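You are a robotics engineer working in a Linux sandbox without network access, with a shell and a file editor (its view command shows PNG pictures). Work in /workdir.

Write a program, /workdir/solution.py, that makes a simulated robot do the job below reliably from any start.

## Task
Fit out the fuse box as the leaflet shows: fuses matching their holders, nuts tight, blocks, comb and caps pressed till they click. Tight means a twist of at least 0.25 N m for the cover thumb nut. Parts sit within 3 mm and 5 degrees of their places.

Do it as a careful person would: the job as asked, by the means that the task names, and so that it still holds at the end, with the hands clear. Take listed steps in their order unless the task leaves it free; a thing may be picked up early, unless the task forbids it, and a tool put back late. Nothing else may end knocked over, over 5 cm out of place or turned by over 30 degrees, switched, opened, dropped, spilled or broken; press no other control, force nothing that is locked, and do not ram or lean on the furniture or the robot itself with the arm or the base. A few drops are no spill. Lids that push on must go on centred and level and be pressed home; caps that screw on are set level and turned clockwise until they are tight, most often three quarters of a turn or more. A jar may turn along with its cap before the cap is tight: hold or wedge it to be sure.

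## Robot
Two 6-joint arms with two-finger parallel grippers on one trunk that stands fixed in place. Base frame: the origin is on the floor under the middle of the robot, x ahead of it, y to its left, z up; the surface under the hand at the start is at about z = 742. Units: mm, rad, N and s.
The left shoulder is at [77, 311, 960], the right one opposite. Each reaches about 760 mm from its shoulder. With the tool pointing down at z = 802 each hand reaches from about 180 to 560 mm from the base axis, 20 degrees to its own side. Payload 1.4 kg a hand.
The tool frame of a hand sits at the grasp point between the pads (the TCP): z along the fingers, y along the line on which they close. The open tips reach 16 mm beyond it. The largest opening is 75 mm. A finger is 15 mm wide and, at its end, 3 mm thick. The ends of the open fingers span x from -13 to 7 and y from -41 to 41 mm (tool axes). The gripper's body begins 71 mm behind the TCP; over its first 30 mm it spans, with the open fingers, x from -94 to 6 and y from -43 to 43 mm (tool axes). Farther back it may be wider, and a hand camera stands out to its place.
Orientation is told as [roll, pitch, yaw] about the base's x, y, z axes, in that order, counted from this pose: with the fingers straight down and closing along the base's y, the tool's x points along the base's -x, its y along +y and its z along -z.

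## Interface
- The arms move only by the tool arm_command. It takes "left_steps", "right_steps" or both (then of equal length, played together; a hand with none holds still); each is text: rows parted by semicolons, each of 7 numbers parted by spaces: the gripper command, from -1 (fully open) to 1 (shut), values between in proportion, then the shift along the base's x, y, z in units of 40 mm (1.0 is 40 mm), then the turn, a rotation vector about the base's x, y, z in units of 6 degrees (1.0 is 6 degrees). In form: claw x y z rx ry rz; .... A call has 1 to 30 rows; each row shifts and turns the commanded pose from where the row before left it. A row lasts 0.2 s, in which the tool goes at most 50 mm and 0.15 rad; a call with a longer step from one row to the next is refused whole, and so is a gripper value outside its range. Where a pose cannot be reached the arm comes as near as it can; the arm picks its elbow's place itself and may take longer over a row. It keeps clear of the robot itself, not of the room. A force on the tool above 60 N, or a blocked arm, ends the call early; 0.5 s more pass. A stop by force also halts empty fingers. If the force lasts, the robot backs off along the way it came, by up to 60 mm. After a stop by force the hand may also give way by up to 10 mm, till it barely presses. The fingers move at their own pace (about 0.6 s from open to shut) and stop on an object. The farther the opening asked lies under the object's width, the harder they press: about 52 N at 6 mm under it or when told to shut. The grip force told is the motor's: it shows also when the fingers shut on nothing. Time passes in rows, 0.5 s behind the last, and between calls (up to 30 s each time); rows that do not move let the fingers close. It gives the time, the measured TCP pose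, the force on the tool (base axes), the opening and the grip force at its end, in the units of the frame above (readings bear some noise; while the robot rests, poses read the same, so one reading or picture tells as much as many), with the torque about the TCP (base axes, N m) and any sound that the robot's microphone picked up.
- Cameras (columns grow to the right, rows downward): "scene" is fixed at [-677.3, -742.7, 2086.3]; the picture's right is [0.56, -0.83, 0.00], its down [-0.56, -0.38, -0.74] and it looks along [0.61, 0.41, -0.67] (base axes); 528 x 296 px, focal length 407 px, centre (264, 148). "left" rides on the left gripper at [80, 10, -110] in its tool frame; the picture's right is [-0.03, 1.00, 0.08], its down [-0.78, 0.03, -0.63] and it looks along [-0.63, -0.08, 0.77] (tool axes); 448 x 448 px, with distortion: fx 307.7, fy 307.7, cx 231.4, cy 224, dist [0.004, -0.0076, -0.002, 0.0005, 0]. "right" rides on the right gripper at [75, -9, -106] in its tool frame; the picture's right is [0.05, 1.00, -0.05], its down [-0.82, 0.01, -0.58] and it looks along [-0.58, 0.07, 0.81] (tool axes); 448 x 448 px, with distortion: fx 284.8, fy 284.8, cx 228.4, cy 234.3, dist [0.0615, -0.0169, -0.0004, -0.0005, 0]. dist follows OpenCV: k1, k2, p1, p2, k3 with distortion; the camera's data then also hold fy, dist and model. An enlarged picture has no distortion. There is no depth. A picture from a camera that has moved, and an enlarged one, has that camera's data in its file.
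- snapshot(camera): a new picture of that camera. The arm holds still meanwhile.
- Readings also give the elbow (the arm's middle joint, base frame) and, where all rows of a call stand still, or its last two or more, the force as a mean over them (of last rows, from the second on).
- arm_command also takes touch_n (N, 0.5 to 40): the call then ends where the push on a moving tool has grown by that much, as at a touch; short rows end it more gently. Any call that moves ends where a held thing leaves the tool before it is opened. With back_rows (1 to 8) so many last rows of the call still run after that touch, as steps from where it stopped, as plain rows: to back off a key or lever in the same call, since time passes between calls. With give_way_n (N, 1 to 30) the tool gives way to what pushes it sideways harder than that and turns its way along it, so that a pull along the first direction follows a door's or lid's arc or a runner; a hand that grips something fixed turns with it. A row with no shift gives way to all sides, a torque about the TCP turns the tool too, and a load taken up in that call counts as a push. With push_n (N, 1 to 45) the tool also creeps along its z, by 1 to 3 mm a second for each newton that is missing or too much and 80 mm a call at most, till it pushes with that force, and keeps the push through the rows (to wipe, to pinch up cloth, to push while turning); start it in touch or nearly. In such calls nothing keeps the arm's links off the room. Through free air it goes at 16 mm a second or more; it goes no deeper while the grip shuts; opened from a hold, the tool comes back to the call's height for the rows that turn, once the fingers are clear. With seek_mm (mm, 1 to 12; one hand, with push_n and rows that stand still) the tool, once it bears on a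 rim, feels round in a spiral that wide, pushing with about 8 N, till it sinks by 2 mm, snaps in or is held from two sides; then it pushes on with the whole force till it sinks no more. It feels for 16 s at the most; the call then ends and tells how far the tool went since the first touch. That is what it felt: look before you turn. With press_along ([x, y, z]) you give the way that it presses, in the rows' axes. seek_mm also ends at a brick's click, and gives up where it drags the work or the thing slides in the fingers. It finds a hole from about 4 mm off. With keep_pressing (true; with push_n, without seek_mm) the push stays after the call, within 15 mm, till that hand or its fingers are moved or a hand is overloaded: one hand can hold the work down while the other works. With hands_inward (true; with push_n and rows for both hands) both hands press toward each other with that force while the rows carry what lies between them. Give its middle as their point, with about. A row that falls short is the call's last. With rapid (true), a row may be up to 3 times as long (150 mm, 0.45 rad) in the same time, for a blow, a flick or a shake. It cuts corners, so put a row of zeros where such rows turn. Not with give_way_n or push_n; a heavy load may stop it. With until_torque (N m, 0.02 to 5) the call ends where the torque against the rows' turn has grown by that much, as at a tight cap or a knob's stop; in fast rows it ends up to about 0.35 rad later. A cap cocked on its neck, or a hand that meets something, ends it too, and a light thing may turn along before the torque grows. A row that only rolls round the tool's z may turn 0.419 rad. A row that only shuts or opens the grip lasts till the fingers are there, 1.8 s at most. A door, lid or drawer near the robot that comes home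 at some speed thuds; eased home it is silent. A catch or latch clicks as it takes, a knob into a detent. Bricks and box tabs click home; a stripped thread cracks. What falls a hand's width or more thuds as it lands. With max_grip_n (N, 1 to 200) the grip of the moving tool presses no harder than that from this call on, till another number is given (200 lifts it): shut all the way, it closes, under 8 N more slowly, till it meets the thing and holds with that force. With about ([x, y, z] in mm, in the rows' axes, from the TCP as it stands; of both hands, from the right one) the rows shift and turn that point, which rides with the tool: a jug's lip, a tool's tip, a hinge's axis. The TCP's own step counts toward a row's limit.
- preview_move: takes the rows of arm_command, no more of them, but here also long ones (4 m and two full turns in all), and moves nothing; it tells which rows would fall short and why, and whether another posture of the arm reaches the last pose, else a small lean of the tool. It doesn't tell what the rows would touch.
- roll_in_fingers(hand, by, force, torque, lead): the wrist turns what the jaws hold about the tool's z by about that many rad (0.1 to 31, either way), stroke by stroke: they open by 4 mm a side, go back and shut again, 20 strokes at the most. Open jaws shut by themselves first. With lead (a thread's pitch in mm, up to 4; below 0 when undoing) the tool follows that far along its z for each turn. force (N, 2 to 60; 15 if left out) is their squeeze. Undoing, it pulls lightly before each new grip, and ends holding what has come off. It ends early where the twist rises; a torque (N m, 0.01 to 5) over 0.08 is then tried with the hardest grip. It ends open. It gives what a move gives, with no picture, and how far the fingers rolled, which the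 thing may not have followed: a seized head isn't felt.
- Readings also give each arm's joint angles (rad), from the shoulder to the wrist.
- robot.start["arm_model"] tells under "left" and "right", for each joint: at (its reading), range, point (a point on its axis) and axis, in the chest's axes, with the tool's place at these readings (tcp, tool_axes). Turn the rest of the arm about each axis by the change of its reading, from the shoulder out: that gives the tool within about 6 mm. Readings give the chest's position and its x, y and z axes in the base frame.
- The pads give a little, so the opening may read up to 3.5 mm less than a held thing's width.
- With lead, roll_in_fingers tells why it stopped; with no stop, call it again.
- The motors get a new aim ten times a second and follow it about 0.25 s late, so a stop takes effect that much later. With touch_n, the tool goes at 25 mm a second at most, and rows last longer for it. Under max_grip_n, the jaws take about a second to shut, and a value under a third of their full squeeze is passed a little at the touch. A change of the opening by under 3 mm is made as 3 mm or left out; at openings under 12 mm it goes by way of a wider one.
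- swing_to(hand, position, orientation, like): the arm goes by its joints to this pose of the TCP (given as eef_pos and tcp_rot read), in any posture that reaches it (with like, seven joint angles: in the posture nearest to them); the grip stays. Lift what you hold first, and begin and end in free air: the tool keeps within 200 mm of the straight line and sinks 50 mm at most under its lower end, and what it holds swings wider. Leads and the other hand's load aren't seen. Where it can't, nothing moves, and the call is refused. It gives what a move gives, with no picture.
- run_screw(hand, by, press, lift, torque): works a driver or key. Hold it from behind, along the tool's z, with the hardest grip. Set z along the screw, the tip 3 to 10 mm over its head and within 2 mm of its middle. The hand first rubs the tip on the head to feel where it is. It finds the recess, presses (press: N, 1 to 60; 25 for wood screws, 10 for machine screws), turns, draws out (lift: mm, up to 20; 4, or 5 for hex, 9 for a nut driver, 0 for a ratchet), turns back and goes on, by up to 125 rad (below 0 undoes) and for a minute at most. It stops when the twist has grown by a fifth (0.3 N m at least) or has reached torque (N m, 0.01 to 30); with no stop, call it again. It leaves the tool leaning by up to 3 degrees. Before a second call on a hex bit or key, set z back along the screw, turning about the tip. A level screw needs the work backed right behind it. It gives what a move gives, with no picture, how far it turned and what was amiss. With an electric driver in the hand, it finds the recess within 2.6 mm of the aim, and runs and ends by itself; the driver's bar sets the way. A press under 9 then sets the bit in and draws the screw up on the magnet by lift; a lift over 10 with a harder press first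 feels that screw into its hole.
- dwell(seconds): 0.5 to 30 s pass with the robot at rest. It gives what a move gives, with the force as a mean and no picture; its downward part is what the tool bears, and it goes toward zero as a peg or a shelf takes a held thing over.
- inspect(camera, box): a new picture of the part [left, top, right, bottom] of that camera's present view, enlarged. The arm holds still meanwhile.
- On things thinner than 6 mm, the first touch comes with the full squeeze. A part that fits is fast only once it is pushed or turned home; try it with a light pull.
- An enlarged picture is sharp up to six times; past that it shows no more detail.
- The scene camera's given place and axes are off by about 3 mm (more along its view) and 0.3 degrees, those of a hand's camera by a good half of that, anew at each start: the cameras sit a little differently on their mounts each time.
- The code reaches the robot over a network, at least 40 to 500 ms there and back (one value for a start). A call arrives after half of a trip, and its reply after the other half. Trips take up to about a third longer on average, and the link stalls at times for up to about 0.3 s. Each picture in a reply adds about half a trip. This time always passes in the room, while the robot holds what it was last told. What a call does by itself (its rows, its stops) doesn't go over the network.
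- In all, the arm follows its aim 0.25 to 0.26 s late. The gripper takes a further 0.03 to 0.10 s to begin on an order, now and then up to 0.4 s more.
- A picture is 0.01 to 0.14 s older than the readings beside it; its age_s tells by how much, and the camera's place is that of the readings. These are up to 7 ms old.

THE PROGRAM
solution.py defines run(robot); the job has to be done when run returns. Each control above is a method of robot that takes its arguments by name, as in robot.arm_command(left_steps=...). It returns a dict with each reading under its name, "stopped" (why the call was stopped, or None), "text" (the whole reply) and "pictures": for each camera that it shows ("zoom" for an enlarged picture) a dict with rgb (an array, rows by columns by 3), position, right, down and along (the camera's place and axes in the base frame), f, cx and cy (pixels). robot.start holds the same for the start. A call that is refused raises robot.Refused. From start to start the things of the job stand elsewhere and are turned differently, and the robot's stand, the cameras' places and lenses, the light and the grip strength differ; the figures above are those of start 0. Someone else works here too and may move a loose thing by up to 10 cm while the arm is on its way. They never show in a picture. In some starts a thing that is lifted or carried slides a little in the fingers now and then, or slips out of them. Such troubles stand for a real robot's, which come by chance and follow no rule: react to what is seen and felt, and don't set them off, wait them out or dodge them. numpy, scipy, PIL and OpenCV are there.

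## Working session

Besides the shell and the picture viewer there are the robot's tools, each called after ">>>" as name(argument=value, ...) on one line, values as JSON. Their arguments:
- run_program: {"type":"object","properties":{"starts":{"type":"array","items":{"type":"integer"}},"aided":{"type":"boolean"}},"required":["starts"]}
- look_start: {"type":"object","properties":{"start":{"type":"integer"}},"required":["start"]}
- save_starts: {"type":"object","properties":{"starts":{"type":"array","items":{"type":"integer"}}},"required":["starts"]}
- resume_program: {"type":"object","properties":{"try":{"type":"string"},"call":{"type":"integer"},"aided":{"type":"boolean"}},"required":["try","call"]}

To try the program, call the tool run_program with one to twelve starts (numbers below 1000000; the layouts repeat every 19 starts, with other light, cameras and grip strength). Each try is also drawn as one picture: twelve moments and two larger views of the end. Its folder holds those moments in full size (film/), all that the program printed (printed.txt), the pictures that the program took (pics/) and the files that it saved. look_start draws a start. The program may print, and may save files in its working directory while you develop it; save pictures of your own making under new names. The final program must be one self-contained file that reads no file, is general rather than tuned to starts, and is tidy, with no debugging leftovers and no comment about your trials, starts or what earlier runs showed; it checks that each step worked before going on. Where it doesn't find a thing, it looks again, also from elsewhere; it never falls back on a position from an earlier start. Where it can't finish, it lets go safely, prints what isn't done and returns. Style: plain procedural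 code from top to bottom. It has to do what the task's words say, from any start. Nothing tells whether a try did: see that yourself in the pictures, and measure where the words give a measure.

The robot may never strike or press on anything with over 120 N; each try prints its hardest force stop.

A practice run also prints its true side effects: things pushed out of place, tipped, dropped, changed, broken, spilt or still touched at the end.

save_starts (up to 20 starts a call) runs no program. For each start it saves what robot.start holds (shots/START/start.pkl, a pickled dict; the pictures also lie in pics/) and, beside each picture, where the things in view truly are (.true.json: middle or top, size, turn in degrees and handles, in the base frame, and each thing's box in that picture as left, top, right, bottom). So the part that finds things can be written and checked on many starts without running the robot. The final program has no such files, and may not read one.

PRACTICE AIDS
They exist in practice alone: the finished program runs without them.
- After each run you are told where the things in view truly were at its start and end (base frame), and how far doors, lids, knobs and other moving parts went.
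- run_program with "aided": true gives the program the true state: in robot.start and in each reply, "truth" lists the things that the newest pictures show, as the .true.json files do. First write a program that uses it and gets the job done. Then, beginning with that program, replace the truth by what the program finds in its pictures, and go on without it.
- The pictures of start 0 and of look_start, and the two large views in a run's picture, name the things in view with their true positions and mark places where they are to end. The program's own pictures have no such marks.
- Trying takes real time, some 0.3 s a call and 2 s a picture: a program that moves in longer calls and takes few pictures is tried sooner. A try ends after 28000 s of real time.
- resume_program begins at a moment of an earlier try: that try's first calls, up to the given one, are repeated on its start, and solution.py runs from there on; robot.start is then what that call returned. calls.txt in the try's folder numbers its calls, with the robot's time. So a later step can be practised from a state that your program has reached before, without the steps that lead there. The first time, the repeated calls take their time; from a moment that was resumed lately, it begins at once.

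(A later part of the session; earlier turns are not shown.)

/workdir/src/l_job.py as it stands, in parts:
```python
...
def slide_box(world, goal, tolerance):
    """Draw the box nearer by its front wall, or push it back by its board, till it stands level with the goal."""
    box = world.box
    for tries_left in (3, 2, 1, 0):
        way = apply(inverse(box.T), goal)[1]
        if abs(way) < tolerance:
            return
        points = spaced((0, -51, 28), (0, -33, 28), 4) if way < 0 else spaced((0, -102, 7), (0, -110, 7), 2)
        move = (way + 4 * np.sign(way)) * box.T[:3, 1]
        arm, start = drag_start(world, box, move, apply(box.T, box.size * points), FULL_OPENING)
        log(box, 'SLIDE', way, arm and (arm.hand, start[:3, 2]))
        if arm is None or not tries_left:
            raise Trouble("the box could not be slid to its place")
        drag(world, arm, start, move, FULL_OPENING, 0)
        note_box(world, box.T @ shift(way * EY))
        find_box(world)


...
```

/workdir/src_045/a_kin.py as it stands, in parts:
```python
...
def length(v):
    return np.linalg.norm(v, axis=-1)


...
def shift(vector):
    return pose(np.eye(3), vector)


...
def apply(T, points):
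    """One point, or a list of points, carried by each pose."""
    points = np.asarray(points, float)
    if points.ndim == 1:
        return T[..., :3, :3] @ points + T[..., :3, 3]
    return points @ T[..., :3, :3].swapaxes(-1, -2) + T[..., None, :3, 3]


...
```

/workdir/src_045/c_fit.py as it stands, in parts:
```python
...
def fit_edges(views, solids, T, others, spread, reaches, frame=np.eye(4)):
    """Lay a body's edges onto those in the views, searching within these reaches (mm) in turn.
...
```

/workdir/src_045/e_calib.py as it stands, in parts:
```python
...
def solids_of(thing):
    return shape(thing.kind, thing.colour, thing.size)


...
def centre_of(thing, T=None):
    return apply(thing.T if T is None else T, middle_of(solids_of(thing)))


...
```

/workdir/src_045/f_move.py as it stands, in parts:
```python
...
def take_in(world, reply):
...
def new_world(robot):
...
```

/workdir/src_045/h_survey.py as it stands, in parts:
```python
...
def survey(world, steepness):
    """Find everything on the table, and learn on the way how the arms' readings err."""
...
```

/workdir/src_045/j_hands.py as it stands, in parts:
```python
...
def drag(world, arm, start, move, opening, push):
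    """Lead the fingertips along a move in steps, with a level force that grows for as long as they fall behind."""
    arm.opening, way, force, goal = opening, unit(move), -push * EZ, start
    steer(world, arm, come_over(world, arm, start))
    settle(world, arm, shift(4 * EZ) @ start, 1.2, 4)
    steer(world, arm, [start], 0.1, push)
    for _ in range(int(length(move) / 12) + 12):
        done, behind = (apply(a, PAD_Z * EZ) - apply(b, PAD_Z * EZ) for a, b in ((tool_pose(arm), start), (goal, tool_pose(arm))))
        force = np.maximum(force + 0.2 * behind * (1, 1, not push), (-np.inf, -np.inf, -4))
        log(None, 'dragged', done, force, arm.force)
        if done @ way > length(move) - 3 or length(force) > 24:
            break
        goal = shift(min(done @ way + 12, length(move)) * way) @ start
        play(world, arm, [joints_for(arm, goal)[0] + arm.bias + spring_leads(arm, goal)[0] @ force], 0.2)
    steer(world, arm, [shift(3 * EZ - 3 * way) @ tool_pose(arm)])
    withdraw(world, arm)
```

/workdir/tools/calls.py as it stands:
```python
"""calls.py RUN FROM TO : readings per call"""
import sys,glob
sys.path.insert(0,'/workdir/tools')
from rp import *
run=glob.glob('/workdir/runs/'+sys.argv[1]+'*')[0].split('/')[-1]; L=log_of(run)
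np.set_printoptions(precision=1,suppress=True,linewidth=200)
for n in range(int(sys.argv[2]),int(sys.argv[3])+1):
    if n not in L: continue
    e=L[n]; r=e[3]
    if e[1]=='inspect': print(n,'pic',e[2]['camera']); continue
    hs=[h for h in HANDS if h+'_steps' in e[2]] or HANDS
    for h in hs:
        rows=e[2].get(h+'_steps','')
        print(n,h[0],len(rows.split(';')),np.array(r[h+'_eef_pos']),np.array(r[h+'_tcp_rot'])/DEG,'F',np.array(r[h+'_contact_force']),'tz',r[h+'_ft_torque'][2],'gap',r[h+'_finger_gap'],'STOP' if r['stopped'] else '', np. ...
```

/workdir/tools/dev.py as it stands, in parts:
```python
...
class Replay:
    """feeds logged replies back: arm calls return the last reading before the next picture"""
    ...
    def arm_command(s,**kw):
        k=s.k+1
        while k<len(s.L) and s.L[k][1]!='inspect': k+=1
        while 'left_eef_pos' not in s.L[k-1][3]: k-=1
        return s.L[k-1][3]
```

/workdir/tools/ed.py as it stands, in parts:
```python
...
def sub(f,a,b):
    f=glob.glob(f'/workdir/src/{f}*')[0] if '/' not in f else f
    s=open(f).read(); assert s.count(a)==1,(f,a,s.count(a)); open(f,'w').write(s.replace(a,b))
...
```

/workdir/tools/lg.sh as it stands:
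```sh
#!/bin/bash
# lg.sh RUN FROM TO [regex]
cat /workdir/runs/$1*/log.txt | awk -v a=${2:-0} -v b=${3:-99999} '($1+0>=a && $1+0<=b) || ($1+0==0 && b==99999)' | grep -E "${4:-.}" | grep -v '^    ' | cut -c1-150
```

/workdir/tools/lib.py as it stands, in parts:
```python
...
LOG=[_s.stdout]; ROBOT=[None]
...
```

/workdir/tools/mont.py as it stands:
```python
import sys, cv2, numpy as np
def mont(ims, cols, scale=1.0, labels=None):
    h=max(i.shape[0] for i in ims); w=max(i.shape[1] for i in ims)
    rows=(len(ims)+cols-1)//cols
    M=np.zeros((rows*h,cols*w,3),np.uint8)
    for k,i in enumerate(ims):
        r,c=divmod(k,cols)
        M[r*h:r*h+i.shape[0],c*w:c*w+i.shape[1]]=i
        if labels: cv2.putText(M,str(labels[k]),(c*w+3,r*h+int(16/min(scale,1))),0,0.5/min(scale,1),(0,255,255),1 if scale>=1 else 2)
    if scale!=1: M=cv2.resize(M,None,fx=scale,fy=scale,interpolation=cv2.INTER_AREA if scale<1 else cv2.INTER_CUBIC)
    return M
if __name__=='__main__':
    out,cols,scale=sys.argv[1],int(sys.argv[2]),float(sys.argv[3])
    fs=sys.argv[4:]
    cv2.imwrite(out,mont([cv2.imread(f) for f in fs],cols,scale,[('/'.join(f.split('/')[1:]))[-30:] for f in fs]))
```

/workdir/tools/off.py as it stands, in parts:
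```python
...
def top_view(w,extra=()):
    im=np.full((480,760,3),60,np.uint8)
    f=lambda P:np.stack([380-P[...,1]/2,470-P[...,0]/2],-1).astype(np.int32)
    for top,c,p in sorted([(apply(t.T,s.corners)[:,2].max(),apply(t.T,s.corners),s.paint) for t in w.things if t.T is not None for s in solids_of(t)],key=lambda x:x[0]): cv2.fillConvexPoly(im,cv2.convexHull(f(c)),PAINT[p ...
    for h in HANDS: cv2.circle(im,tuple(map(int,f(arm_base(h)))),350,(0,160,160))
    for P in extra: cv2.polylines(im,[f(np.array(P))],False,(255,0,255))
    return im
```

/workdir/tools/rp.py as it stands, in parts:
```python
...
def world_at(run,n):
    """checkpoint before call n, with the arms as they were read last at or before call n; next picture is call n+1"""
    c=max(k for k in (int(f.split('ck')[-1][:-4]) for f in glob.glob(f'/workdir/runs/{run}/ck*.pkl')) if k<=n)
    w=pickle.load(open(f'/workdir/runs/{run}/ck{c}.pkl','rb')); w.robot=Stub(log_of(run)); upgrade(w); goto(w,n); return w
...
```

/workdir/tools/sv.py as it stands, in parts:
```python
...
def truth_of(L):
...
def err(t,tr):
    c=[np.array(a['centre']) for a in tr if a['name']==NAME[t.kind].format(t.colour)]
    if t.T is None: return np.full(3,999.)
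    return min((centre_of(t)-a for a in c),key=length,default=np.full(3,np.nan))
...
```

```bash
cd /workdir && cat tools/ed.py && cat > tools/t_first.py <<'E'
"""first calibration stage on logged runs: per-arm rail profile and left/right mismatch against the truth"""
import sys,glob
sys.path.insert(0,'/workdir/tools')
from rp import *
import lib; from dev import Replay
cv2.setNumThreads(1)
np.set_printoptions(precision=1,suppress=True,linewidth=220)
class Stop(Exception): pass
prof=[]
def fr(views,box,T,others,spread,holes,ofr=lib.fit_along_rail):
    if len(views)==1: return ofr(views,box,T,others,spread,holes)
    r=[fit_edges(views, solids_of(box), T @ shift(20 * k * box.size * EX), others, spread, (5, 2)) for k in range(-holes,holes+1)]
    s=np.array([f.support for f in r]); o=np.argsort(-s)
    prof.append(f'{o[0]-holes:+d}:{100*s[o[0]]:.0f}/{100*s[o[1]]:.0f}')
    return r[o[0]]
lib.fit_along_rail=fr
def rec(w,looks,o=lib.recalibrate): o(w,looks); raise Stop
lib.recalibrate=rec; lib.look_from=lambda w,*a,**k:take_in(w,w.robot.arm_command())
for d in sys.argv[1:]:
    t0=time.time(); prof.clear()
    w=new_world(Replay(d)); LOG[0]=open(os.devnull,'w')
    try: survey(w,0)
    except Stop: pass
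    tr=truth_of(w.robot.L[:190])
    th=[t for t in w.things if t.T is not None and length(err(t,tr))<60]
    A=np.array([centre_of(t) for t in th]); B=A-[err(t,tr) for t in th]
    R=Rotation.align_vectors(B-B.mean(0),A-A.mean(0))[0]; res=R.apply(A-A.mean(0))-(B-B.mean(0))
    print(d[5:17],*prof,'n',len(th),'worst',length(res[:,:2]).max().round(1),'mean',(A-B).mean(0),int(time.time()-t0),flush=True)
E
time python3 tools/t_first.py runs/045_start292
```

```text
import glob
def sub(f,a,b):
    f=glob.glob(f'/workdir/src/{f}*')[0] if '/' not in f else f
    s=open(f).read(); assert s.count(a)==1,(f,a,s.count(a)); open(f,'w').write(s.replace(a,b))
def redef(name,text):
    """replace top-level function name (with decorators) by text"""
    import ast
    for f in glob.glob('/workdir/src/*.py'):
        s=open(f).read(); L=s.split('\n')
        for n in ast.parse(s).body:
            if isinstance(n,ast.FunctionDef) and n.name==name:
                a=min([n.lineno]+[d.lineno for d in n.decorator_list])-1
                new=text.strip('\n').split('\n') if text.strip() else []
                open(f,'w').write('\n'.join(L[:a]+new+L[n.end_lineno+(0 if new else 2):])); return
    raise KeyError(name)
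045_start292 +0:48/47 n 6 worst 26.1 mean [ 5.5 12.1 -7. ] 18
real	0m19.494s
user	0m18.457s
sys	0m0.934s
```

```bash
cd /workdir && ls -d runs/04[1345]_* runs/042_* > v/first_runs.txt; wc -l v/first_runs.txt; (head -22 v/first_runs.txt | xargs python3 tools/t_first.py > /tmp/first_a.txt 2>&1 &) ; (tail -n +23 v/first_runs.txt | xargs python3 tools/t_first.py > /tmp/first_b.txt 2>&1 &) ; sleep 5; tools/lg.sh 045_start290 195 380 '.' | grep -vE 'dragged|in hand|label' | head -70; python3 tools/calls.py 045_start290 300 311
```

```text
44 v/first_runs.txt
195  misfit 181 [1.0 2.1] 
195  calibrated 983.4 738.5 
195  misfit 181 [1.1 2.0] 
195  calibrated 982.9 738.5 
195 bhold LEG right 2.1 table 5.0 43.2 [412 -8.8] 
199 bhold examine .98 [412 -8.8 749] [2.3 -0.2 -0.9] .93 flat #18
206 bhold closed 42.6 43.2 [-0.2 0.1 0.0 0.6 0.4 2.3] 
220 bhold examine .98 [359 -380 749] [-0.3 -0.1 -1.0] .93 flat #21
222 bhold examine .86 [359 -380 749] [-2.0 1.9 -1.1] .81 flat #22
222 yfuse LEG left .07 table .00 9.8 [393 99] 
225 yfuse examine .89 [393 99 757] [0.6 0.1 0.1] .78 flat #23
231 yfuse closed 9.0 9.8 [-0.0 0.0 -0.1 0.1 -0.3 1.9] 
244 yfuse examine .86 [350 380 757] [-0.2 0.2 0.1] .37 flat #26
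244 gfuse LEG left .08 table .00 9.8 [454 77] 
246 gfuse examine .88 [454 77 757] [0.4 0.4 -0.2] .36 flat #27
251 gfuse closed 9.0 9.8 [-0.0 0.2 -0.2 -0.1 0.2 1.7] 
265 gfuse examine .81 [360 451 757] [-0.0 0.7 0.1] .33 flat #30
265 rfuse LEG left .09 table .00 9.8 [491 129] 
267 rfuse examine .84 [491 129 757] [0.1 0.0 -0.6] .58 flat #31
272 rfuse closed 9.0 9.8 [-0.3 0.2 0.1 0.5 1.2 3.8] 
283 rfuse examine .82 [289 350 757] [0.4 -0.0 -0.4] .49 flat #34
283 box SLIDE -150.4 ('left', array([ 0.42, -0.01, -0.91])) 
308  >> stopped in row 2 (left hand): the force on the tool passed its limit at 92 N (the readings are from after the stop); the commanded pose is now
309  TROUBLE stopped in row 2 (left hand): the force on the tool passed its limit at 92 N (the readings are from after the stop); the commanded pose i
320 box found .86 [1.7 -1.2 -84 0.2] #35
320 box SLIDE -66.5 ('left', array([ 0.17, -0.  , -0.98])) 
345 box found .75 [1.2 -2.8 7.7 0.6] #36
345 bfuse LEG left 11.6 table 58.2 21 [731 16.0] 
349 bfuse examine .70 [731 15.9 757] [1.0 0.1 -0.6] .49 flat #37
352 bfuse again .51 .65 [1.0 -0.8 -0.4] #38
357 bfuse closed 9.0 21 [-0.5 -0.9 0.2 -5.5 3.1 -1.0] 
371 bfuse examine .90 [290 421 757] [-1.5 -1.0 0.6] .81 flat #41
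371 comb LEG left inf table 56.4 25 [785 380] 
371  TROUBLE no hand reaches the comb @ make_room deliver free_up draw_nearer 
378 box found .76 [-0.2 0.8 -1.2 0.1] #42
378 comb LEG left inf table 56.4 25 [785 380] 
378  TROUBLE no hand reaches the comb @ make_room deliver free_up draw_nearer 
300 l 2 [501.6  22.3 789.1] [ -1.5 -27.1  -2.6] F [14.4 -0.2  7.9] tz -0.05 gap 75.0  
301 l 2 [494.   21.5 790.2] [ -1.7 -26.8  -2.5] F [15.2 -0.1  8.8] tz -0.16 gap 75.0  
302 l 2 [486.1  21.2 791.7] [ -1.8 -26.8  -2.5] F [15.9 -0.5  8.9] tz -0.01 gap 74.7  
303 l 2 [478.3  21.1 792.1] [ -1.8 -26.5  -2.4] F [14.3  3.4 11.8] tz -0.18 gap 74.7  
304 l 2 [470.6  21.4 793.5] [ -1.6 -27.   -2.3] F [15.9 -0.1 11.1] tz -0.11 gap 74.7  
305 l 2 [463.4  21.3 794.1] [ -1.7 -26.6  -2.4] F [17.7  0.4 13.4] tz -0.12 gap 74.7  
306 l 2 [455.1  20.4 795.2] [ -1.8 -27.3  -2.7] F [18.1 -2.2 10.7] tz -0.01 gap 75.0  
307 l 2 [447.   20.3 796.4] [ -1.4 -27.1  -3.8] F [17.1 -2.  12.6] tz -0.04 gap 75.0  
308 l 2 [343.6  56.2 760.8] [ 5.6 -5.9 -8.6] F [0.2 1.2 3.2] tz -0.02 gap 75.0 STOP 
309 l 1 [343.5  56.2 760.9] [ 5.5 -5.8 -8.6] F [ 0.8 -0.1  2.4] tz 0.03 gap 75.0  
309 r 1 [ 173.9 -593.2 1086.7] [ -0.2 -24.6 -68.3] F [-0.4 -0.3  0.1] tz 0.04 gap 74.7  
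310 l 1 [343.5  56.2 760.9] [ 5.5 -5.8 -8.6] F [0.8 0.3 3. ] tz -0.03 gap 75.0  
310 r 1 [ 173.9 -593.2 1086.7] [ -0.2 -24.6 -68.3] F [ 1.4  0.7 -0.5] tz 0.01 gap 74.7  
311 l 1 [343.5  56.2 760.9] [ 5.5 -5.8 -8.6] F [0.9 0.4 2.2] tz 0.0 gap 75.0  
311 r 1 [ 173.9 -593.2 1086.7] [ -0.2 -24.6 -68.3] F [ 1.6 -1.   0.8] tz -0.05 gap 74.7  
```

```bash
cd /workdir && tools/lg.sh 045_start290 283 346 'dragged' ; for r in runs/04[345]_*; do awk -v r=${r:5:12} '/SLIDE/{if(s)print r,s,n,m; s=$4" "$6 $7 $8; n=0;m=""} /dragged/{n++; m=$0; sub(/.*dragged/,"",m)} /DRAG/{if(s)print r,s,n,m; s=""} END{if(s)print r,s,n,m}' $r/log.txt; done | sed 's/array//' | cut -c1-120 | grep -E " -[0-9]+\.[0-9] \(" 
```

```text
289  dragged [-0.6 -1.7 -1.2] [0.1 0.3 0.2] [-7.1 4.7 2.2] 
290  dragged [-4.1 0.3 0.8] [-1.6 0.4 0.1] [8.7 -3.8 -1.0] 
291  dragged [-5.1 -0.1 -0.0] [-3.8 0.5 0.1] [5.5 -2.0 1.2] 
292  dragged [-7.2 -0.4 0.3] [-5.8 0.7 0.0] [11.1 -5.4 -1.1] 
293  dragged [-9.6 0.1 -0.3] [-7.7 0.8 0.1] [6.1 0.1 -0.2] 
294  dragged [-13.7 -0.1 1.2] [-9.2 0.9 -0.1] [7.2 0.0 2.9] 
295  dragged [-17.7 -0.0 2.6] [-10.8 1.1 -0.7] [13.3 -2.7 3.6] 
296  dragged [-26.1 0.6 4.8] [-11.5 1.2 -1.6] [12.8 -2.2 4.3] 
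297  dragged [-33 1.1 6.5] [-12.5 1.2 -2.9] [14.8 -3.5 4.7] 
298  dragged [-37 1.4 6.4] [-14.1 1.2 -4.0] [14.8 -1.4 7.3] 
299  dragged [-48 2.6 5.7] [-14.4 1.0 -4.0] [13.7 -1.9 7.6] 
300  dragged [-54 2.4 6.8] [-15.5 0.8 -4.0] [14.4 -0.2 7.9] 
301  dragged [-62 1.7 7.9] [-16.4 0.9 -4.0] [15.2 -0.1 8.8] 
302  dragged [-70 1.4 9.5] [-17.2 1.1 -4.0] [15.9 -0.5 8.9] 
303  dragged [-77 1.4 9.9] [-18.1 1.3 -4.0] [14.3 3.4 11.8] 
304  dragged [-85 1.9 11.4] [-19.0 1.5 -4.0] [15.9 -0.1 11.1] 
305  dragged [-92 1.8 12.0] [-19.9 1.7 -4.0] [17.7 0.4 13.4] 
306  dragged [-100 1.0 13.1] [-20.7 2.2 -4.0] [18.1 -2.2 10.7] 
307  dragged [-108 0.9 14.3] [-21.5 2.7 -4.0] [17.1 -2.0 12.6] 
328  dragged [0.3 0.2 0.5] [-0.1 -0.0 -0.1] [4.0 -2.9 -0.5] 
329  dragged [-2.0 -1.6 -0.6] [-2.0 0.3 0.0] [5.1 -1.8 0.6] 
330  dragged [-3.9 -1.2 -0.4] [-4.0 0.5 0.1] [7.4 -2.5 0.3] 
331  dragged [-5.1 -1.3 -0.9] [-6.2 0.8 0.3] [0.9 2.7 -0.3] 
332  dragged [-6.7 -1.6 -0.1] [-8.3 1.1 0.3] [8.9 -1.2 0.8] 
333  dragged [-14.2 -0.7 2.8] [-9.2 1.3 -0.2] [9.6 -1.3 3.0] 
334  dragged [-20.9 -0.4 5.0] [-10.2 1.3 -1.3] [13.2 -2.7 2.7] 
335  dragged [-26.8 0.0 5.7] [-11.4 1.3 -2.4] [12.0 -0.1 6.4] 
336  dragged [-33 0.5 7.3] [-12.5 1.3 -3.8] [14.8 -4.9 4.1] 
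337  dragged [-40 1.0 7.1] [-13.6 1.1 -4.0] [14.7 -1.6 6.8] 
338  dragged [-49 0.8 7.2] [-14.2 0.9 -4.0] [14.6 0.1 6.6] 
339  dragged [-58 0.4 7.4] [-14.8 0.8 -4.0] [13.4 1.1 6.5] 
340  dragged [-67 0.4 7.8] [-15.4 0.8 -4.0] [15.2 0.3 8.9] 
341  dragged [-72 0.8 7.6] [-15.1 0.6 -4.0] [13.9 3.1 8.3] 
043_start229 -84.0 ([0.09,-0. 11  [-88 0.6 0.1] [-6.1 0.2 -3.1] [6.9 -1.7 2.1] 
043_start230 -62.0 ([0.09,0.01, 9  [-68 -3.5 1.2] [-4.1 -0.3 -1.9] [6.3 -1.0 4.1] 
043_start231 -149.5 ([0.26,0.03, 17  [-153 -18.7 2.4] [-6.5 -0.6 -4.0] [8.1 0.2 7.8] 
043_start232 -132.1 ([0.34,-0.06, 16  [-201 2.4 -20.7] [4.5 4.3 0.1] [-2.2 -3.7 4.8] 
043_start232 -82.2 ([0.17,-0.04, 14  [-84 17.5 8.2] [-13.9 2.0 -4.0] [15.7 -2.4 10.0] 
043_start233 -151.3 ([0.42,-0.01, 21  [-155 4.3 12.3] [-16.6 2.8 -4.0] [13.4 -0.3 14.5] 
043_start233 -15.8 ([0.,0., 6  [-19.8 0.1 1.2] [-6.3 0.9 1.1] [8.9 -0.3 3.2] 
043_start234 -102.4 ([0.26,0.02, 14  [-105 -9.5 6.8] [-10.0 0.8 -4.0] [9.3 0.2 9.4] 
043_start236 -87.6 ([0.25,-0.08, 11  [-84 27.4 2.0] [-6.0 1.8 -4.0] [7.1 -1.8 5.1] 
043_start240 -84.3 ([0.17,0.01, 11  [-91 -4.5 0.1] [-3.8 0.2 -4.0] [4.5 0.3 5.9] 
043_start245 -123.8 ([0.17,-0.04, 16  [-127 28.2 3.8] [-8.4 1.7 -4.0] [9.7 -2.6 7.4] 
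043_start256 -133.1 ([0.34,0. 18  [-139 -0.6 10.9] [-11.5 1.1 -4.0] [9.8 -0.9 10.6] 
044_start266 -94.8 ([0.17,-0.01, 12  [-99 4.3 0.7] [-5.7 0.1 -3.2] [7.1 2.2 7.0] 
044_start271 -141.6 ([0.34,-0. 20  [-147 0.5 13.3] [-15.8 3.1 -4.0] [10.5 0.1 11.8] 
044_start272 -91.0 ([0.17,0.01, 11  [-97 -4.3 -1.9] [-4.6 -0.4 -3.3] [8.6 -3.0 4.3] 
044_start273 -50.3 ([0.08,-0.04, 10  [-47 21.7 4.5] [-8.9 3.1 -2.9] [10.2 -2.0 7.2] 
044_start274 -84.8 ([0.25,-0.08, 14  [-84 26.7 8.2] [-12.4 4.3 -4.0] [10.5 -1.3 10.0] 
044_start275 -130.2 ([0.34,0. 18  [-134 -1.0 11.9] [-13.1 1.0 -4.0] [10.5 1.6 14.9] 
044_start276 -47.7 ([0.09,0. 9  [-54 -2.5 3.1] [-6.9 -0.4 -2.9] [3.8 -1.9 -0.4] 
044_start277 -63.5 ([0.17,0.01, 12  [-66 -5.8 5.8] [-12.9 -1.7 -4.0] [12.9 1.5 8.8] 
044_start279 -60.5 ([0.09,-0. 12  [-64 1.7 5.1] [-12.5 1.1 -4.0] [9.2 -1.0 6.2] 
044_start280 -62.6 ([0.09,-0. 11  [-70 3.4 3.3] [-8.2 0.1 -4.0] [8.9 0.1 6.0] 
044_start281 -74.3 ([0.17,-0.02, 16  [-77 6.5 9.6] [-18.6 2.1 -4.0] [16.8 -0.9 8.7] 
044_start282 -59.0 ([0.08,0.02, 8  [-61 -14.4 1.3] [-3.4 -0.7 -0.6] [1.3 -0.3 3.5] 
045_start286 -84.0 ([0.09,-0. 10  [-86 0.2 -0.7] [-4.4 -0.0 -1.5] [6.3 -0.8 4.0] 
045_start287 -59.5 ([0.09,0.01, 9  [-63 -3.3 3.9] [-6.5 -0.2 -3.4] [9.4 -0.9 3.8] 
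045_start288 -148.3 ([0.26,0.03, 18  [-152 -18.6 4.7] [-9.1 -0.4 -4.0] [8.8 0.7 9.1] 
045_start289 -134.3 ([0.34,-0.06, 16  [-137 24.5 5.6] [-6.5 0.9 -4.0] [6.8 0.7 9.6] 
045_start290 -150.4 ([0.42,-0.01, 19  [-108 0.9 14.3] [-21.5 2.7 -4.0] [17.1 -2.0 12.6] 
045_start290 -66.5 ([0.17,-0. 14  [-72 0.8 7.6] [-15.1 0.6 -4.0] [13.9 3.1 8.3] 
045_start292 -58.8 ([0.08,-0.03, 11  [-65 24.6 0.5] [-9.1 3.6 -4.0] [9.5 -5.3 11.2] 
045_start294 -131.0 ([0.34,0. 17  [-138 -2.1 9.8] [-9.5 1.2 -4.0] [8.9 -1.6 8.4] 
045_start296 -63.4 ([0.17,0.01, 11  [-69 -4.7 4.4] [-8.5 -1.2 -4.0] [8.0 1.2 6.2] 
045_start297 -83.4 ([0.17,0.01, 13  [-86 -1.8 6.3] [-11.6 -1.5 -4.0] [11.0 0.7 9.4] 
045_start298 -57.7 ([0.09,-0. 9  [-64 2.0 1.7] [-5.5 0.5 -2.7] [5.9 -1.3 3.2] 
045_start302 -119.4 ([0.17,-0.04, 16  [-124 29.5 3.8] [-8.7 1.6 -4.0] [9.4 -2.3 9.6] 
045_start303 -101.4 ([0.17,-0. 14  [-106 1.6 3.3] [-9.7 -0.1 -4.0] [10.1 0.8 7.3] 
```

```bash
cd /workdir && grep dragged runs/043_start232/log.txt | sed -n 9,16p; grep -n "RIM_Z\|FLOOR_Z" src/b_shapes.py | head -5; for r in runs/04[345]_*; do awk -v r=${r:5:12} '/SLIDE/{if(s)print r,s,n,m; s=$4" "$6 $7 $8; n=0;m=""} /dragged/{n++; m=$0; sub(/.*dragged/,"",m)} /DRAG/{if(s)print r,s,n,m; s=""} END{if(s)print r,s,n,m}' $r/log.txt; done | sed 's/array//' | cut -c1-120 | grep -E " [0-9]+\.[0-9] \(" | awk '{print}' | sort -k2 -n | tail -14; cat src/g_room.py | sed -n 1,110p
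```

```text
232  dragged [-38 6.9 5.5] [-11.5 1.0 -4.0] [6.3 -3.5 5.7] 
233  dragged [-43 8.1 6.6] [-12.8 1.2 -4.0] [13.2 -0.8 8.5] 
234  dragged [-55 10.3 8.9] [-12.9 1.2 -4.0] [9.8 -3.7 10.0] 
235  dragged [-61 12.2 9.9] [-14.0 1.3 -4.0] [14.5 -0.7 6.8] 
236  dragged [-68 13.7 9.9] [-14.9 1.3 -4.0] [12.4 -3.4 10.1] 
237  dragged [-80 15.8 12.8] [-15.0 1.1 -4.0] [11.5 -2.5 8.9] 
238  dragged [-102 20.4 14.7] [-12.9 0.5 -4.0] [9.5 -2.5 14.2] 
239  dragged [-201 2.4 -20.7] [4.5 4.3 0.1] [-2.2 -3.7 4.8] 
58:FLOOR_Z, RAIL_Z, RIM_Z, STUD_X, STUD_Z = 22.8, 30.0, 44.4, 85.0, 89.3
70:    solids = [cuboid(125, 90, (0, 19.6), "board", 0.2, 1.5), cuboid(102, 62, (19.6, FLOOR_Z), "white", 0.5),
71:              cuboid(68, 17.4, (FLOOR_Z, RAIL_Z), "grey")]
74:        solids += [cuboid((99 * s, 102 * s), 62, (FLOOR_Z, RIM_Z), "white"),
75:                   cuboid(99, (59 * s, 62 * s), (FLOOR_Z, RIM_Z), "white"),
043_start229 84.0 ([0.57,0. 11  [88 -3.3 -0.4] [6.4 1.1 -1.2] [-5.7 -1.4 -0.3] 
043_start240 84.3 ([0.57,0.02, 12  [86 3.6 -0.5] [5.7 -0.7 -1.4] [-9.9 4.2 4.3] 
044_start272 89.6 ([0.57,0.02, 13  [106 4.9 5.2] [3.1 -0.2 0.0] [-2.1 0.7 0.1] 
044_start266 93.0 ([0.57,-0.03, 11  [95 -5.1 1.5] [4.9 -0.7 -0.9] [-4.8 1.0 0.4] 
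045_start303 97.9 ([0.5, 15  [105 -5.3 3.1] [8.2 0.8 -4.0] [-7.6 -0.8 2.0] 
044_start275 116.8 ([0.57,0.01, 15  [129 -3.1 12.4] [7.8 -1.7 -4.0] [-9.4 0.0 5.9] 
045_start302 119.3 ([0.41,-0.11, 18  [132 -32 6.9] [8.7 -1.3 -4.0] [-11.2 -0.4 2.6] 
043_start232 127.3 ([0.63,-0.15, 17  [133 -28.0 4.5] [10.1 -1.3 -2.5] [-13.4 -0.2 0.8] 
044_start271 129.2 ([0.57,-0.01, 15  [134 0.6 17.7] [6.7 -2.0 -4.0] [-8.9 0.3 4.2] 
043_start245 131.8 ([0.62,-0.18, 15  [127 -41 15.2] [6.6 -2.3 -4.0] [-8.0 4.3 1.7] 
043_start245 132.2 ([0.62,-0.18, 4  [2.0 0.9 5.3] [6.4 -2.6 -4.0] [-15.8 5.6 18.3] 
045_start289 137.3 ([0.49,-0.09, 15  [140 -25.5 2.0] [5.1 -0.7 -4.0] [-5.7 3.4 1.5] 
045_start288 143.2 ([0.42,0.06, 15  [155 11.9 15.2] [2.4 1.4 -4.0] [-3.7 2.1 -0.1] 
043_start231 149.8 ([0.57,0.08, 16  [151 19.8 0.1] [5.3 0.2 -1.8] [-6.1 0.2 1.2] 


# ---------------------------------------------------------------------------
# Room to move: height maps of all that stands about, against balls that cover a hand and its arm
# ---------------------------------------------------------------------------
MAP_CORNER, MAP_SIZE = np.array([-200, -1000]), np.array([1300, 2000])
TIGHT, EASY, HAND_BALL, ARM_BALL = 1, 4, 11, 45
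ROBOT_BODY = [cuboid((-150, 179), 650, (0, 934), "black"), rod(0, 0, 90, (0, 2000), "black"),
              rod(60, 300, 60, (0, 1010), "black"), rod(60, -300, 60, (0, 1010), "black")]
UNEXPLORED = [cuboid((150, 1100), 900, (0, 860), "black"), cuboid((700, 1100), 900, (0, 1050), "black")]
TUCKED, FOLDED = np.array([[0.0, 1.4, 1.3], [-0.7, 2.0, 1.4]])


def height_maps(floor, bodies):
    """For each size of ball: the least height of its centre, in tenths of a mm, over each square mm."""
    slabs = []
    for solids, T in bodies:
        for s in solids:
            corners = apply(T, s.corners)
            low, high = corners[:, 2].min(), corners[:, 2].max()
            if s.paint == "paper":
                foot, ridge = corners[corners[:, 2] < low + 50], corners[corners[:, 2] > high - 50]
                slabs += [(low + (t + 0.02) * (high - low), (foot[:, None] * (1 - t) + ridge * t).reshape(-1, 3))
                          for t in np.arange(0, 1, 0.02)]
            else:
                slabs.append((high, corners))
    maps = {radius: np.full(MAP_SIZE[::-1], 10 * (floor + (TIGHT if radius == EASY else radius)), np.int16)
            for radius in (TIGHT, EASY, HAND_BALL, ARM_BALL)}
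    for top, corners in sorted(slabs, key=lambda slab: slab[0]):
        outline = cv2.convexHull((16 * (corners[:, :2] - MAP_CORNER)).astype(np.int32))
        for radius, heights in maps.items():
            level = int(10 * (top + (TIGHT if radius == EASY else radius)))
            cv2.fillConvexPoly(heights, outline, level, shift=4)
            cv2.polylines(heights, [outline], True, level, max(2 * radius - 2, 1), shift=4)
    return maps


def surroundings(world, but=None, also=()):
    return height_maps(world.table_z, [*bodies_of(world, but), *also, (ROBOT_BODY + world.unexplored, np.eye(4))])


def headroom(heights, centres):
    at = (centres[..., :2] - MAP_CORNER + 0.5).astype(int).clip(0, MAP_SIZE - 1)
    return (centres[..., 2] - 0.1 * heights[at[..., 1], at[..., 0]]).min(-1)


def spaced(low, high, step):
    return np.linspace(low, high, math.ceil(length(np.atleast_1d(np.subtract(high, low))) / step) + 1)


def finger_back(z):
    """How far a finger reaches along the tool's -x at this level; it tapers to its end."""
    return np.interp(z, (-55, -25, 0, 16), (-92, -50, -25, -5))


@functools.lru_cache(None)
def gripper_balls(opening):
    """Points on the ends of the fingers, and the centres of larger balls for the rest of the gripper."""
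    def fingers(levels, inset, step):
        return [(x, side * (opening / 2 + y), z) for z in levels for side in (-1, 1)
                for x in spaced(finger_back(z) + inset, 6.5 - inset, step)
                for y in (inset, np.interp(z, (-45, -15, 16), (23, 8.5, 3)) - inset)]

    body = list(itertools.product(spaced(-88, 0, 18), spaced(-37, 37, 19), (-77, -97)))
    return np.array(fingers((16, 12, 7, 1, -6, -14), 0, 7)), np.array(fingers((-25, -39, -53, -66), 6, 17) + body)


def hand_balls(arm, opening):
    tips, body = gripper_balls(round(opening))
    camera = apply(arm.mount, list(itertools.product((-8, 8), (-8, 8), (-18, -2))))
    return tips, np.concatenate([body, camera, spaced(camera.mean(0), (0, 0, -125), 15)])


def arm_balls(arm, q):
    T, points, axes = arm_chain(arm.hand, q)
    elbow, hinge, wrist = np.moveaxis(points[..., 2:5, :], -2, 0)
    return np.stack([*np.linspace(elbow, hinge, 7), (hinge + wrist) / 2, wrist, wrist + 72 * axes[..., 4, :],
                     apply(T, (-44, 0, -130))], -2)


def arm_cloud(arm):
    """An arm as a searchable cloud of balls of the hand's size."""
    shell = (ARM_BALL - HAND_BALL) * unit(list(itertools.product((-1, 0, 1), repeat=3)))
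    hand = apply(tool_pose(arm), np.concatenate(hand_balls(arm, arm.gap)))
    shoulder, elbow = arm_chain(arm.hand, arm.q)[1][1:3]
    balls = np.concatenate([spaced(shoulder, elbow, 30), arm_balls(arm, arm.q)])
    return cKDTree(np.concatenate([hand, elbow + 2.3 * shell, (balls[:, None] + shell).reshape(-1, 3)]))


def outline_points(thing, step=10):
    return np.concatenate([spaced(edge[0], edge[1], step) for s in solids_of(thing) for edge in s.edges[:40]])


def load_of(arm):
    return apply(inverse(arm.grasp), outline_points(arm.held)) if arm.held else None


def clearance(arm, q, opening, maps, tip_ball=TIGHT, cloud=None, load=None):
    """How far (mm) the arm keeps clear of everything at each joint setting. A load is points in the tool's frame."""
    T = true_tool(arm.hand, arm.errors, q)
    tips, body = hand_balls(arm, opening)
    tips = tips if load is None else np.concatenate([tips, load])
    room = np.full(q.shape[:-1], 100.0)
    for centres, radius in ((apply(T, tips), tip_ball), (apply(T, body), HAND_BALL), (arm_balls(arm, q), ARM_BALL)):
        room = np.minimum(room, headroom(maps[radius], centres))
        if cloud:
            room = np.minimum(room, cloud.query(centres, distance_upper_bound=radius + 45)[0].min(-1) - radius - HAND_BALL)
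    return room
```

```bash
cd /workdir && python3 - <<'E'
import sys; sys.path.insert(0,'tools')
from ed import *
sub('j_','''    """Lead the fingertips along a move in steps, with a level force that grows for as long as they fall behind."""''','''    """Lead the fingertips along a move in steps, with a level force that grows for as long as they fall behind.
    It ends early if they ride up, before they can slip off under that force."""''')
sub('j_','if done @ way > length(move) - 3 or length(force) > 24:','if done @ way > length(move) - 3 or done[2] > 8 or length(force) > 20:')
sub('l_','for tries_left in (3, 2, 1, 0):','for tries_left in range(6, -1, -1):')
E
cat /tmp/t1.py; cat tools/off.py; for r in 043_start233 044_start271 045_start290 043_start256 044_start275 045_start294 045_start302; do echo $r; grep -E "comb (LEG|DRAG|closed|again|in hand)" runs/$r/log.txt | head -7 | cut -c1-140; done
```

```text
import sys; sys.path[:0]=['/workdir/tools']
from rp import *
import lib,time
def show(w,t,seat):
    t0=time.time(); g=grips_of(t.kind,t.size)
    built=[(solids_of(x), w.box.T @ s) for x, s in steps_of(w)]
    print(name_of(t),centre_of(t).round(),'up',t.T[2,:3].round(2),'regular',pick_costs(w,t,g)[1].min().round(1),'built',pick_costs(w,t,g,built)[1].min().round(1),'slanted',pick_costs(w,t,slanted_grips(t))[1].min().round(1))
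    leg=next_leg(w,t,seat); T=leg.start@leg.grip
    print('  leg',leg.arm.hand,round(leg.cost,1),'end' if leg.end is not None else 'seat',round(math.acos(-T[2,2])/DEG),'slant',round(math.asin(T[2,1])/DEG),leg.width,'q2',joints_for(leg.arm,T)[0][2].round(2),round(time.time()-t0,1))
    if leg.cost==np.inf:
        lib.drag=lambda w,a,s,m,o,p:print('  drag',m.round(),a.hand,s[:3,2].round(2),p,'q2',joints_for(a,s)[0][2].round(2),apply(s,14*EZ)-centre_of(t))
        try: draw_nearer(w,t)
        except Trouble as e: print('  ',e)
        print('  ',round(time.time()-t0,1))
lib.log=lambda *a,**k:None
for run,n,kind,col in [('043_start256',360,'comb',None),('043_start233',329,'fuse','blue'),('043_start233',356,'fuse','blue'),('043_start233',356,'comb',None),('043_start233',1250,'fuse','blue'),('043_start233',1280,'fuse','blue'),('043_start228',329,'holder','yellow')]:
    w=world_at(run,n); t=thing(w,kind,col); seat=[s for x,s in steps_of(w) if x is t][0]
    print(run,n); show(w,t,seat if n>1000 else None)
from sv import *
def old_world(s):
    w=pickle.load(open(f'/workdir/v/L{s}.pkl','rb'))
    for a in w.arms: a.bias=0.
    for t in w.things: t.seat=None
    return upgrade(w)
def top_view(w,extra=()):
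    im=np.full((480,760,3),60,np.uint8)
    f=lambda P:np.stack([380-P[...,1]/2,470-P[...,0]/2],-1).astype(np.int32)
    for top,c,p in sorted([(apply(t.T,s.corners)[:,2].max(),apply(t.T,s.corners),s.paint) for t in w.things if t.T is not None for s in solids_of(t)],key=lambda x:x[0]): cv2.fillConvexPoly(im,cv2.convexHull(f(c)),PAINT[p][::-1])
    for h in HANDS: cv2.circle(im,tuple(map(int,f(arm_base(h)))),350,(0,160,160))
    for P in extra: cv2.polylines(im,[f(np.array(P))],False,(255,0,255))
    return im
043_start233
356 comb LEG left inf table 56.4 25 [783 378] 
356 comb DRAG [-140 180 0.0] left [0.9 -0.1 -0.5] [14.5 -18.6 6.9] 
391 comb LEG left 7.3 table 42.3 7 [647 562] 
398 comb again .89 .64 [-0.2 0.9 -0.5] #42
403 comb closed 4.6 7 [0.2 -0.5 -0.3 -0.6 -0.9 1.5] 
405 comb in hand .45 [-8.8 2.0 2.3 2.5 -4.0 1.5] #43
408 comb in hand .46 [-9.8 0.9 2.1 2.6 -3.9 1.2] #44
044_start271
509 comb LEG left inf table 56.4 25 [767 384] 
509 comb DRAG [-40 80 0.0] left [0.8 -0.3 -0.6] [10.3 -20.7 4.4] 
534 comb LEG left inf table 56.4 25 [732 468] 
534 comb DRAG [-60 0.0 0.0] left [0.8 -0.0 -0.6] [27.2 0.0 -0.2] 
558 comb LEG left 7.9 table 42.1 8 [676 463] 
565 comb again .91 .63 [-0.9 2.4 0.1] #59
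568 comb closed 5.0 8 [0.6 -0.4 -0.3 -2.2 -3.3 -0.4] 
045_start290
371 comb LEG left inf table 56.4 25 [785 380] 
378 comb LEG left inf table 56.4 25 [785 380] 
385 comb LEG left inf table 56.4 25 [785 380] 
392 comb LEG left inf table 56.4 25 [785 380] 
399 comb LEG left inf table 56.4 25 [785 380] 
406 comb LEG left inf table 56.4 25 [785 380] 
413 comb LEG left inf table 56.4 25 [785 380] 
043_start256
360 comb LEG left inf table 56.4 27 [776 289] 
360 comb DRAG [20.0 60 0.0] left [0.8 -0.0 -0.6] [-9.7 -29.2 -0.6] 
381 comb LEG left inf table 56.4 27 [812 332] 
388 comb LEG left inf table 56.4 27 [812 332] 
395 comb LEG left inf table 56.4 27 [812 332] 
402 comb LEG left inf table 56.4 27 [812 332] 
409 comb LEG left inf table 56.4 27 [812 332] 
044_start275
327 comb LEG left 10.0 table 51.1 9 [772 289] 
335 comb again .84 .33 [4.5 -0.2 0.5] #38
338 comb closed 5.5 9 [-0.8 -0.8 0.2 -5.8 4.0 0.2] 
340 comb in hand .61 [33 -4.2 0.3 4.0 5.9 3.3] #39
343 comb in hand .76 [0.6 4.9 -0.8 1.3 0.8 -1.7] #40
815 comb LEG right 5.4 hand 30.0 6.2 [292 -245] 
823 comb closed 5.3 6.2 [-0.1 -0.0 0.1 0.0 1.6 0.4] 
045_start294
372 comb LEG left 11.1 table 50.1 8 [773 290] 
381 comb again .86 .22 [5.1 -3.7 -1.7] #45
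385 comb closed 5.2 8 [0.1 -0.7 0.0 -3.9 1.3 0.1] 
387 comb in hand .57 [15.9 -0.7 0.9 1.7 5.3 2.1] #46
045_start302
350 comb LEG left inf table 56.4 24 [759 198] 
350 comb DRAG [-40 40 0.0] left [0.8 -0.0 -0.6] [16.5 -16.5 2.9] 
371 comb LEG left 5.0 table 45.0 5.5 [718 239] 
378 comb again .95 .79 [-0.7 0.2 0.3] #41
381 comb closed 4.7 5.5 [0.0 -0.3 -0.1 -2.1 -0.1 1.0] 
778 comb LEG left 6.1 hand 45.0 5.5 [711 237] 
791 comb closed 4.7 5.5 [0.0 -0.2 -0.2 0.7 -0.1 1.5] 
```

```bash
cd /workdir && tools/lg.sh 045_start294 340 402 '.' | grep -v dragged; python3 tools/calls.py 045_start294 383 400 j | grep " l " | cut -c1-170; cat > /tmp/t4.py <<'E'
import sys; sys.path[:0]=['/workdir/tools']
from rp import *
from off import top_view
ims=[top_view(world_at(r,n))[:330,:560] for r,n in (('045_start290',371),('045_start294',372))]
cv2.imwrite('/tmp/a.png',np.hstack(ims))
E
python3 /tmp/t4.py
```

```text
346 cove examine .85 [381 -543 763] [-2.8 3.5 1.2] .71 flat #38
346 nut LEG right 4.9 table 50.0 25.8 [700 -66] 
350 nut examine .68 [700 -66 746] [1.2 -0.0 -0.4] .40 flat #39
354 nut again .60 .69 [0.4 1.8 -0.1] #40
359 nut closed 24.8 25.8 [-0.2 0.1 -0.2 3.2 0.2 1.4] 
361 nut in hand .96 [0.0 0.1 0.0 1.2 -0.2 -1.5] #41
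364 nut in hand .96 [-0.0 -0.1 0.0 0.4 -0.1 -0.5] #42
372 nut examine .78 [310 280 746] [-1.7 -3.3 2.2] .37 flat #43
372 comb LEG left 11.1 table 50.1 8 [773 290] 
377 comb examine .60 [773 290 744] [2.0 -2.4 -1.5] .31 flat #44
381 comb again .86 .22 [5.1 -3.7 -1.7] #45
385 comb closed 5.2 8 [0.1 -0.7 0.0 -3.9 1.3 0.1] 
387 comb in hand .57 [15.9 -0.7 0.9 1.7 5.3 2.1] #46
387  TROUBLE that is out of the left arm's reach @ make_room deliver put_aside put_down come_over 
393 box found .76 [-0.4 3.4 -0.7 1.0] #47
393  TROUBLE a hand is not free @ fit_part deliver 
400 box found .74 [0.3 -3.3 0.8 0.2] #48
400  TROUBLE a hand is not free @ fit_part deliver 
383 l 1 [737.7 310.8 765.9] [ 31.  -44.  -43.2] F [-1.3  0.1 -0.1] tz 0.01 gap 14.7  [0.01, 1.3, 0.0, 0.86, 0.08, 1.54, -0.51]
384 l 1 [738.7 310.6 766.4] [ 31.1 -44.2 -43.4] F [-8.8  1.6  1.1] tz 0.01 gap 14.7  [0.01, 1.3, 0.0, 0.85, 0.08, 1.54, -0.51]
385 l 2 [741.  309.6 769.6] [ 31.6 -44.7 -44. ] F [-3.3  1.4  0.9] tz 0.02 gap 5.2  [0.01, 1.3, 0.0, 0.85, 0.07, 1.54, -0.51]
386 l 5 [736.1 310.5 803.7] [ 34.2 -46.7 -45.9] F [ 8.7  0.4 -2.9] tz -0.02 gap 5.2  [0.01, 1.18, 0.0, 1.0, 0.0, 1.54, -0.51]
388 l 1 [735.8 309.9 802.8] [ 34.1 -46.7 -45.9] F [ 2.1  0.1 -0.9] tz 0.0 gap 5.2  [0.01, 1.18, 0.0, 1.0, 0.0, 1.54, -0.51]
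389 l 1 [735.8 309.9 802.8] [ 34.1 -46.7 -45.9] F [ 2.5  0.3 -0.6] tz 0.02 gap 5.2  [0.01, 1.18, 0.0, 1.0, 0.0, 1.54, -0.51]
390 l 1 [735.8 309.9 802.8] [ 34.1 -46.7 -45.9] F [ 3.4  0.  -0.8] tz 0.0 gap 5.2  [0.01, 1.18, 0.0, 1.0, 0.0, 1.54, -0.51]
391 l 1 [735.8 309.9 802.8] [ 34.1 -46.7 -45.9] F [ 2.5 -0.1 -0.9] tz 0.01 gap 5.2  [0.01, 1.18, 0.0, 1.0, 0.0, 1.54, -0.51]
392 l 27 [320.4 -13.5 980.6] [  33.9   41.5 -119.6] F [ 0.8 -2.5  0.1] tz 0.0 gap 74.9  [1.26, 0.5, 0.0, 1.57, 1.02, 2.47, -1.08]
394 l 1 [320.4 -13.5 980.5] [  33.8   41.5 -119.6] F [ 0.9 -0.6 -0.5] tz 0.0 gap 74.9  [1.26, 0.5, 0.0, 1.57, 1.02, 2.47, -1.08]
395 l 1 [320.4 -13.5 980.5] [  33.8   41.5 -119.6] F [ 0.6 -1.7  0. ] tz 0.0 gap 74.9  [1.26, 0.5, 0.0, 1.57, 1.02, 2.47, -1.08]
396 l 1 [320.4 -13.5 980.5] [  33.8   41.5 -119.6] F [-0.2 -1.4  1. ] tz 0.04 gap 74.9  [1.26, 0.5, 0.0, 1.57, 1.02, 2.47, -1.08]
397 l 1 [320.4 -13.5 980.5] [  33.8   41.5 -119.6] F [ 0.4 -1.9  0.6] tz 0.01 gap 74.9  [1.26, 0.5, 0.0, 1.57, 1.02, 2.47, -1.08]
398 l 30 [335.9  51.  968.9] [-17.7  -8.5  30.1] F [ 2.8 -2.6  1.6] tz -0.02 gap 74.9  [0.63, 0.13, 0.0, 1.76, 0.91, 1.58, 1.13]
399 l 6 [349.4  51.7 988.6] [-22.5   3.   48.7] F [ 1.1 -0.7  0.7] tz -0.01 gap 74.9  [0.55, 0.09, 0.0, 1.78, 0.89, 1.46, 1.43]
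```

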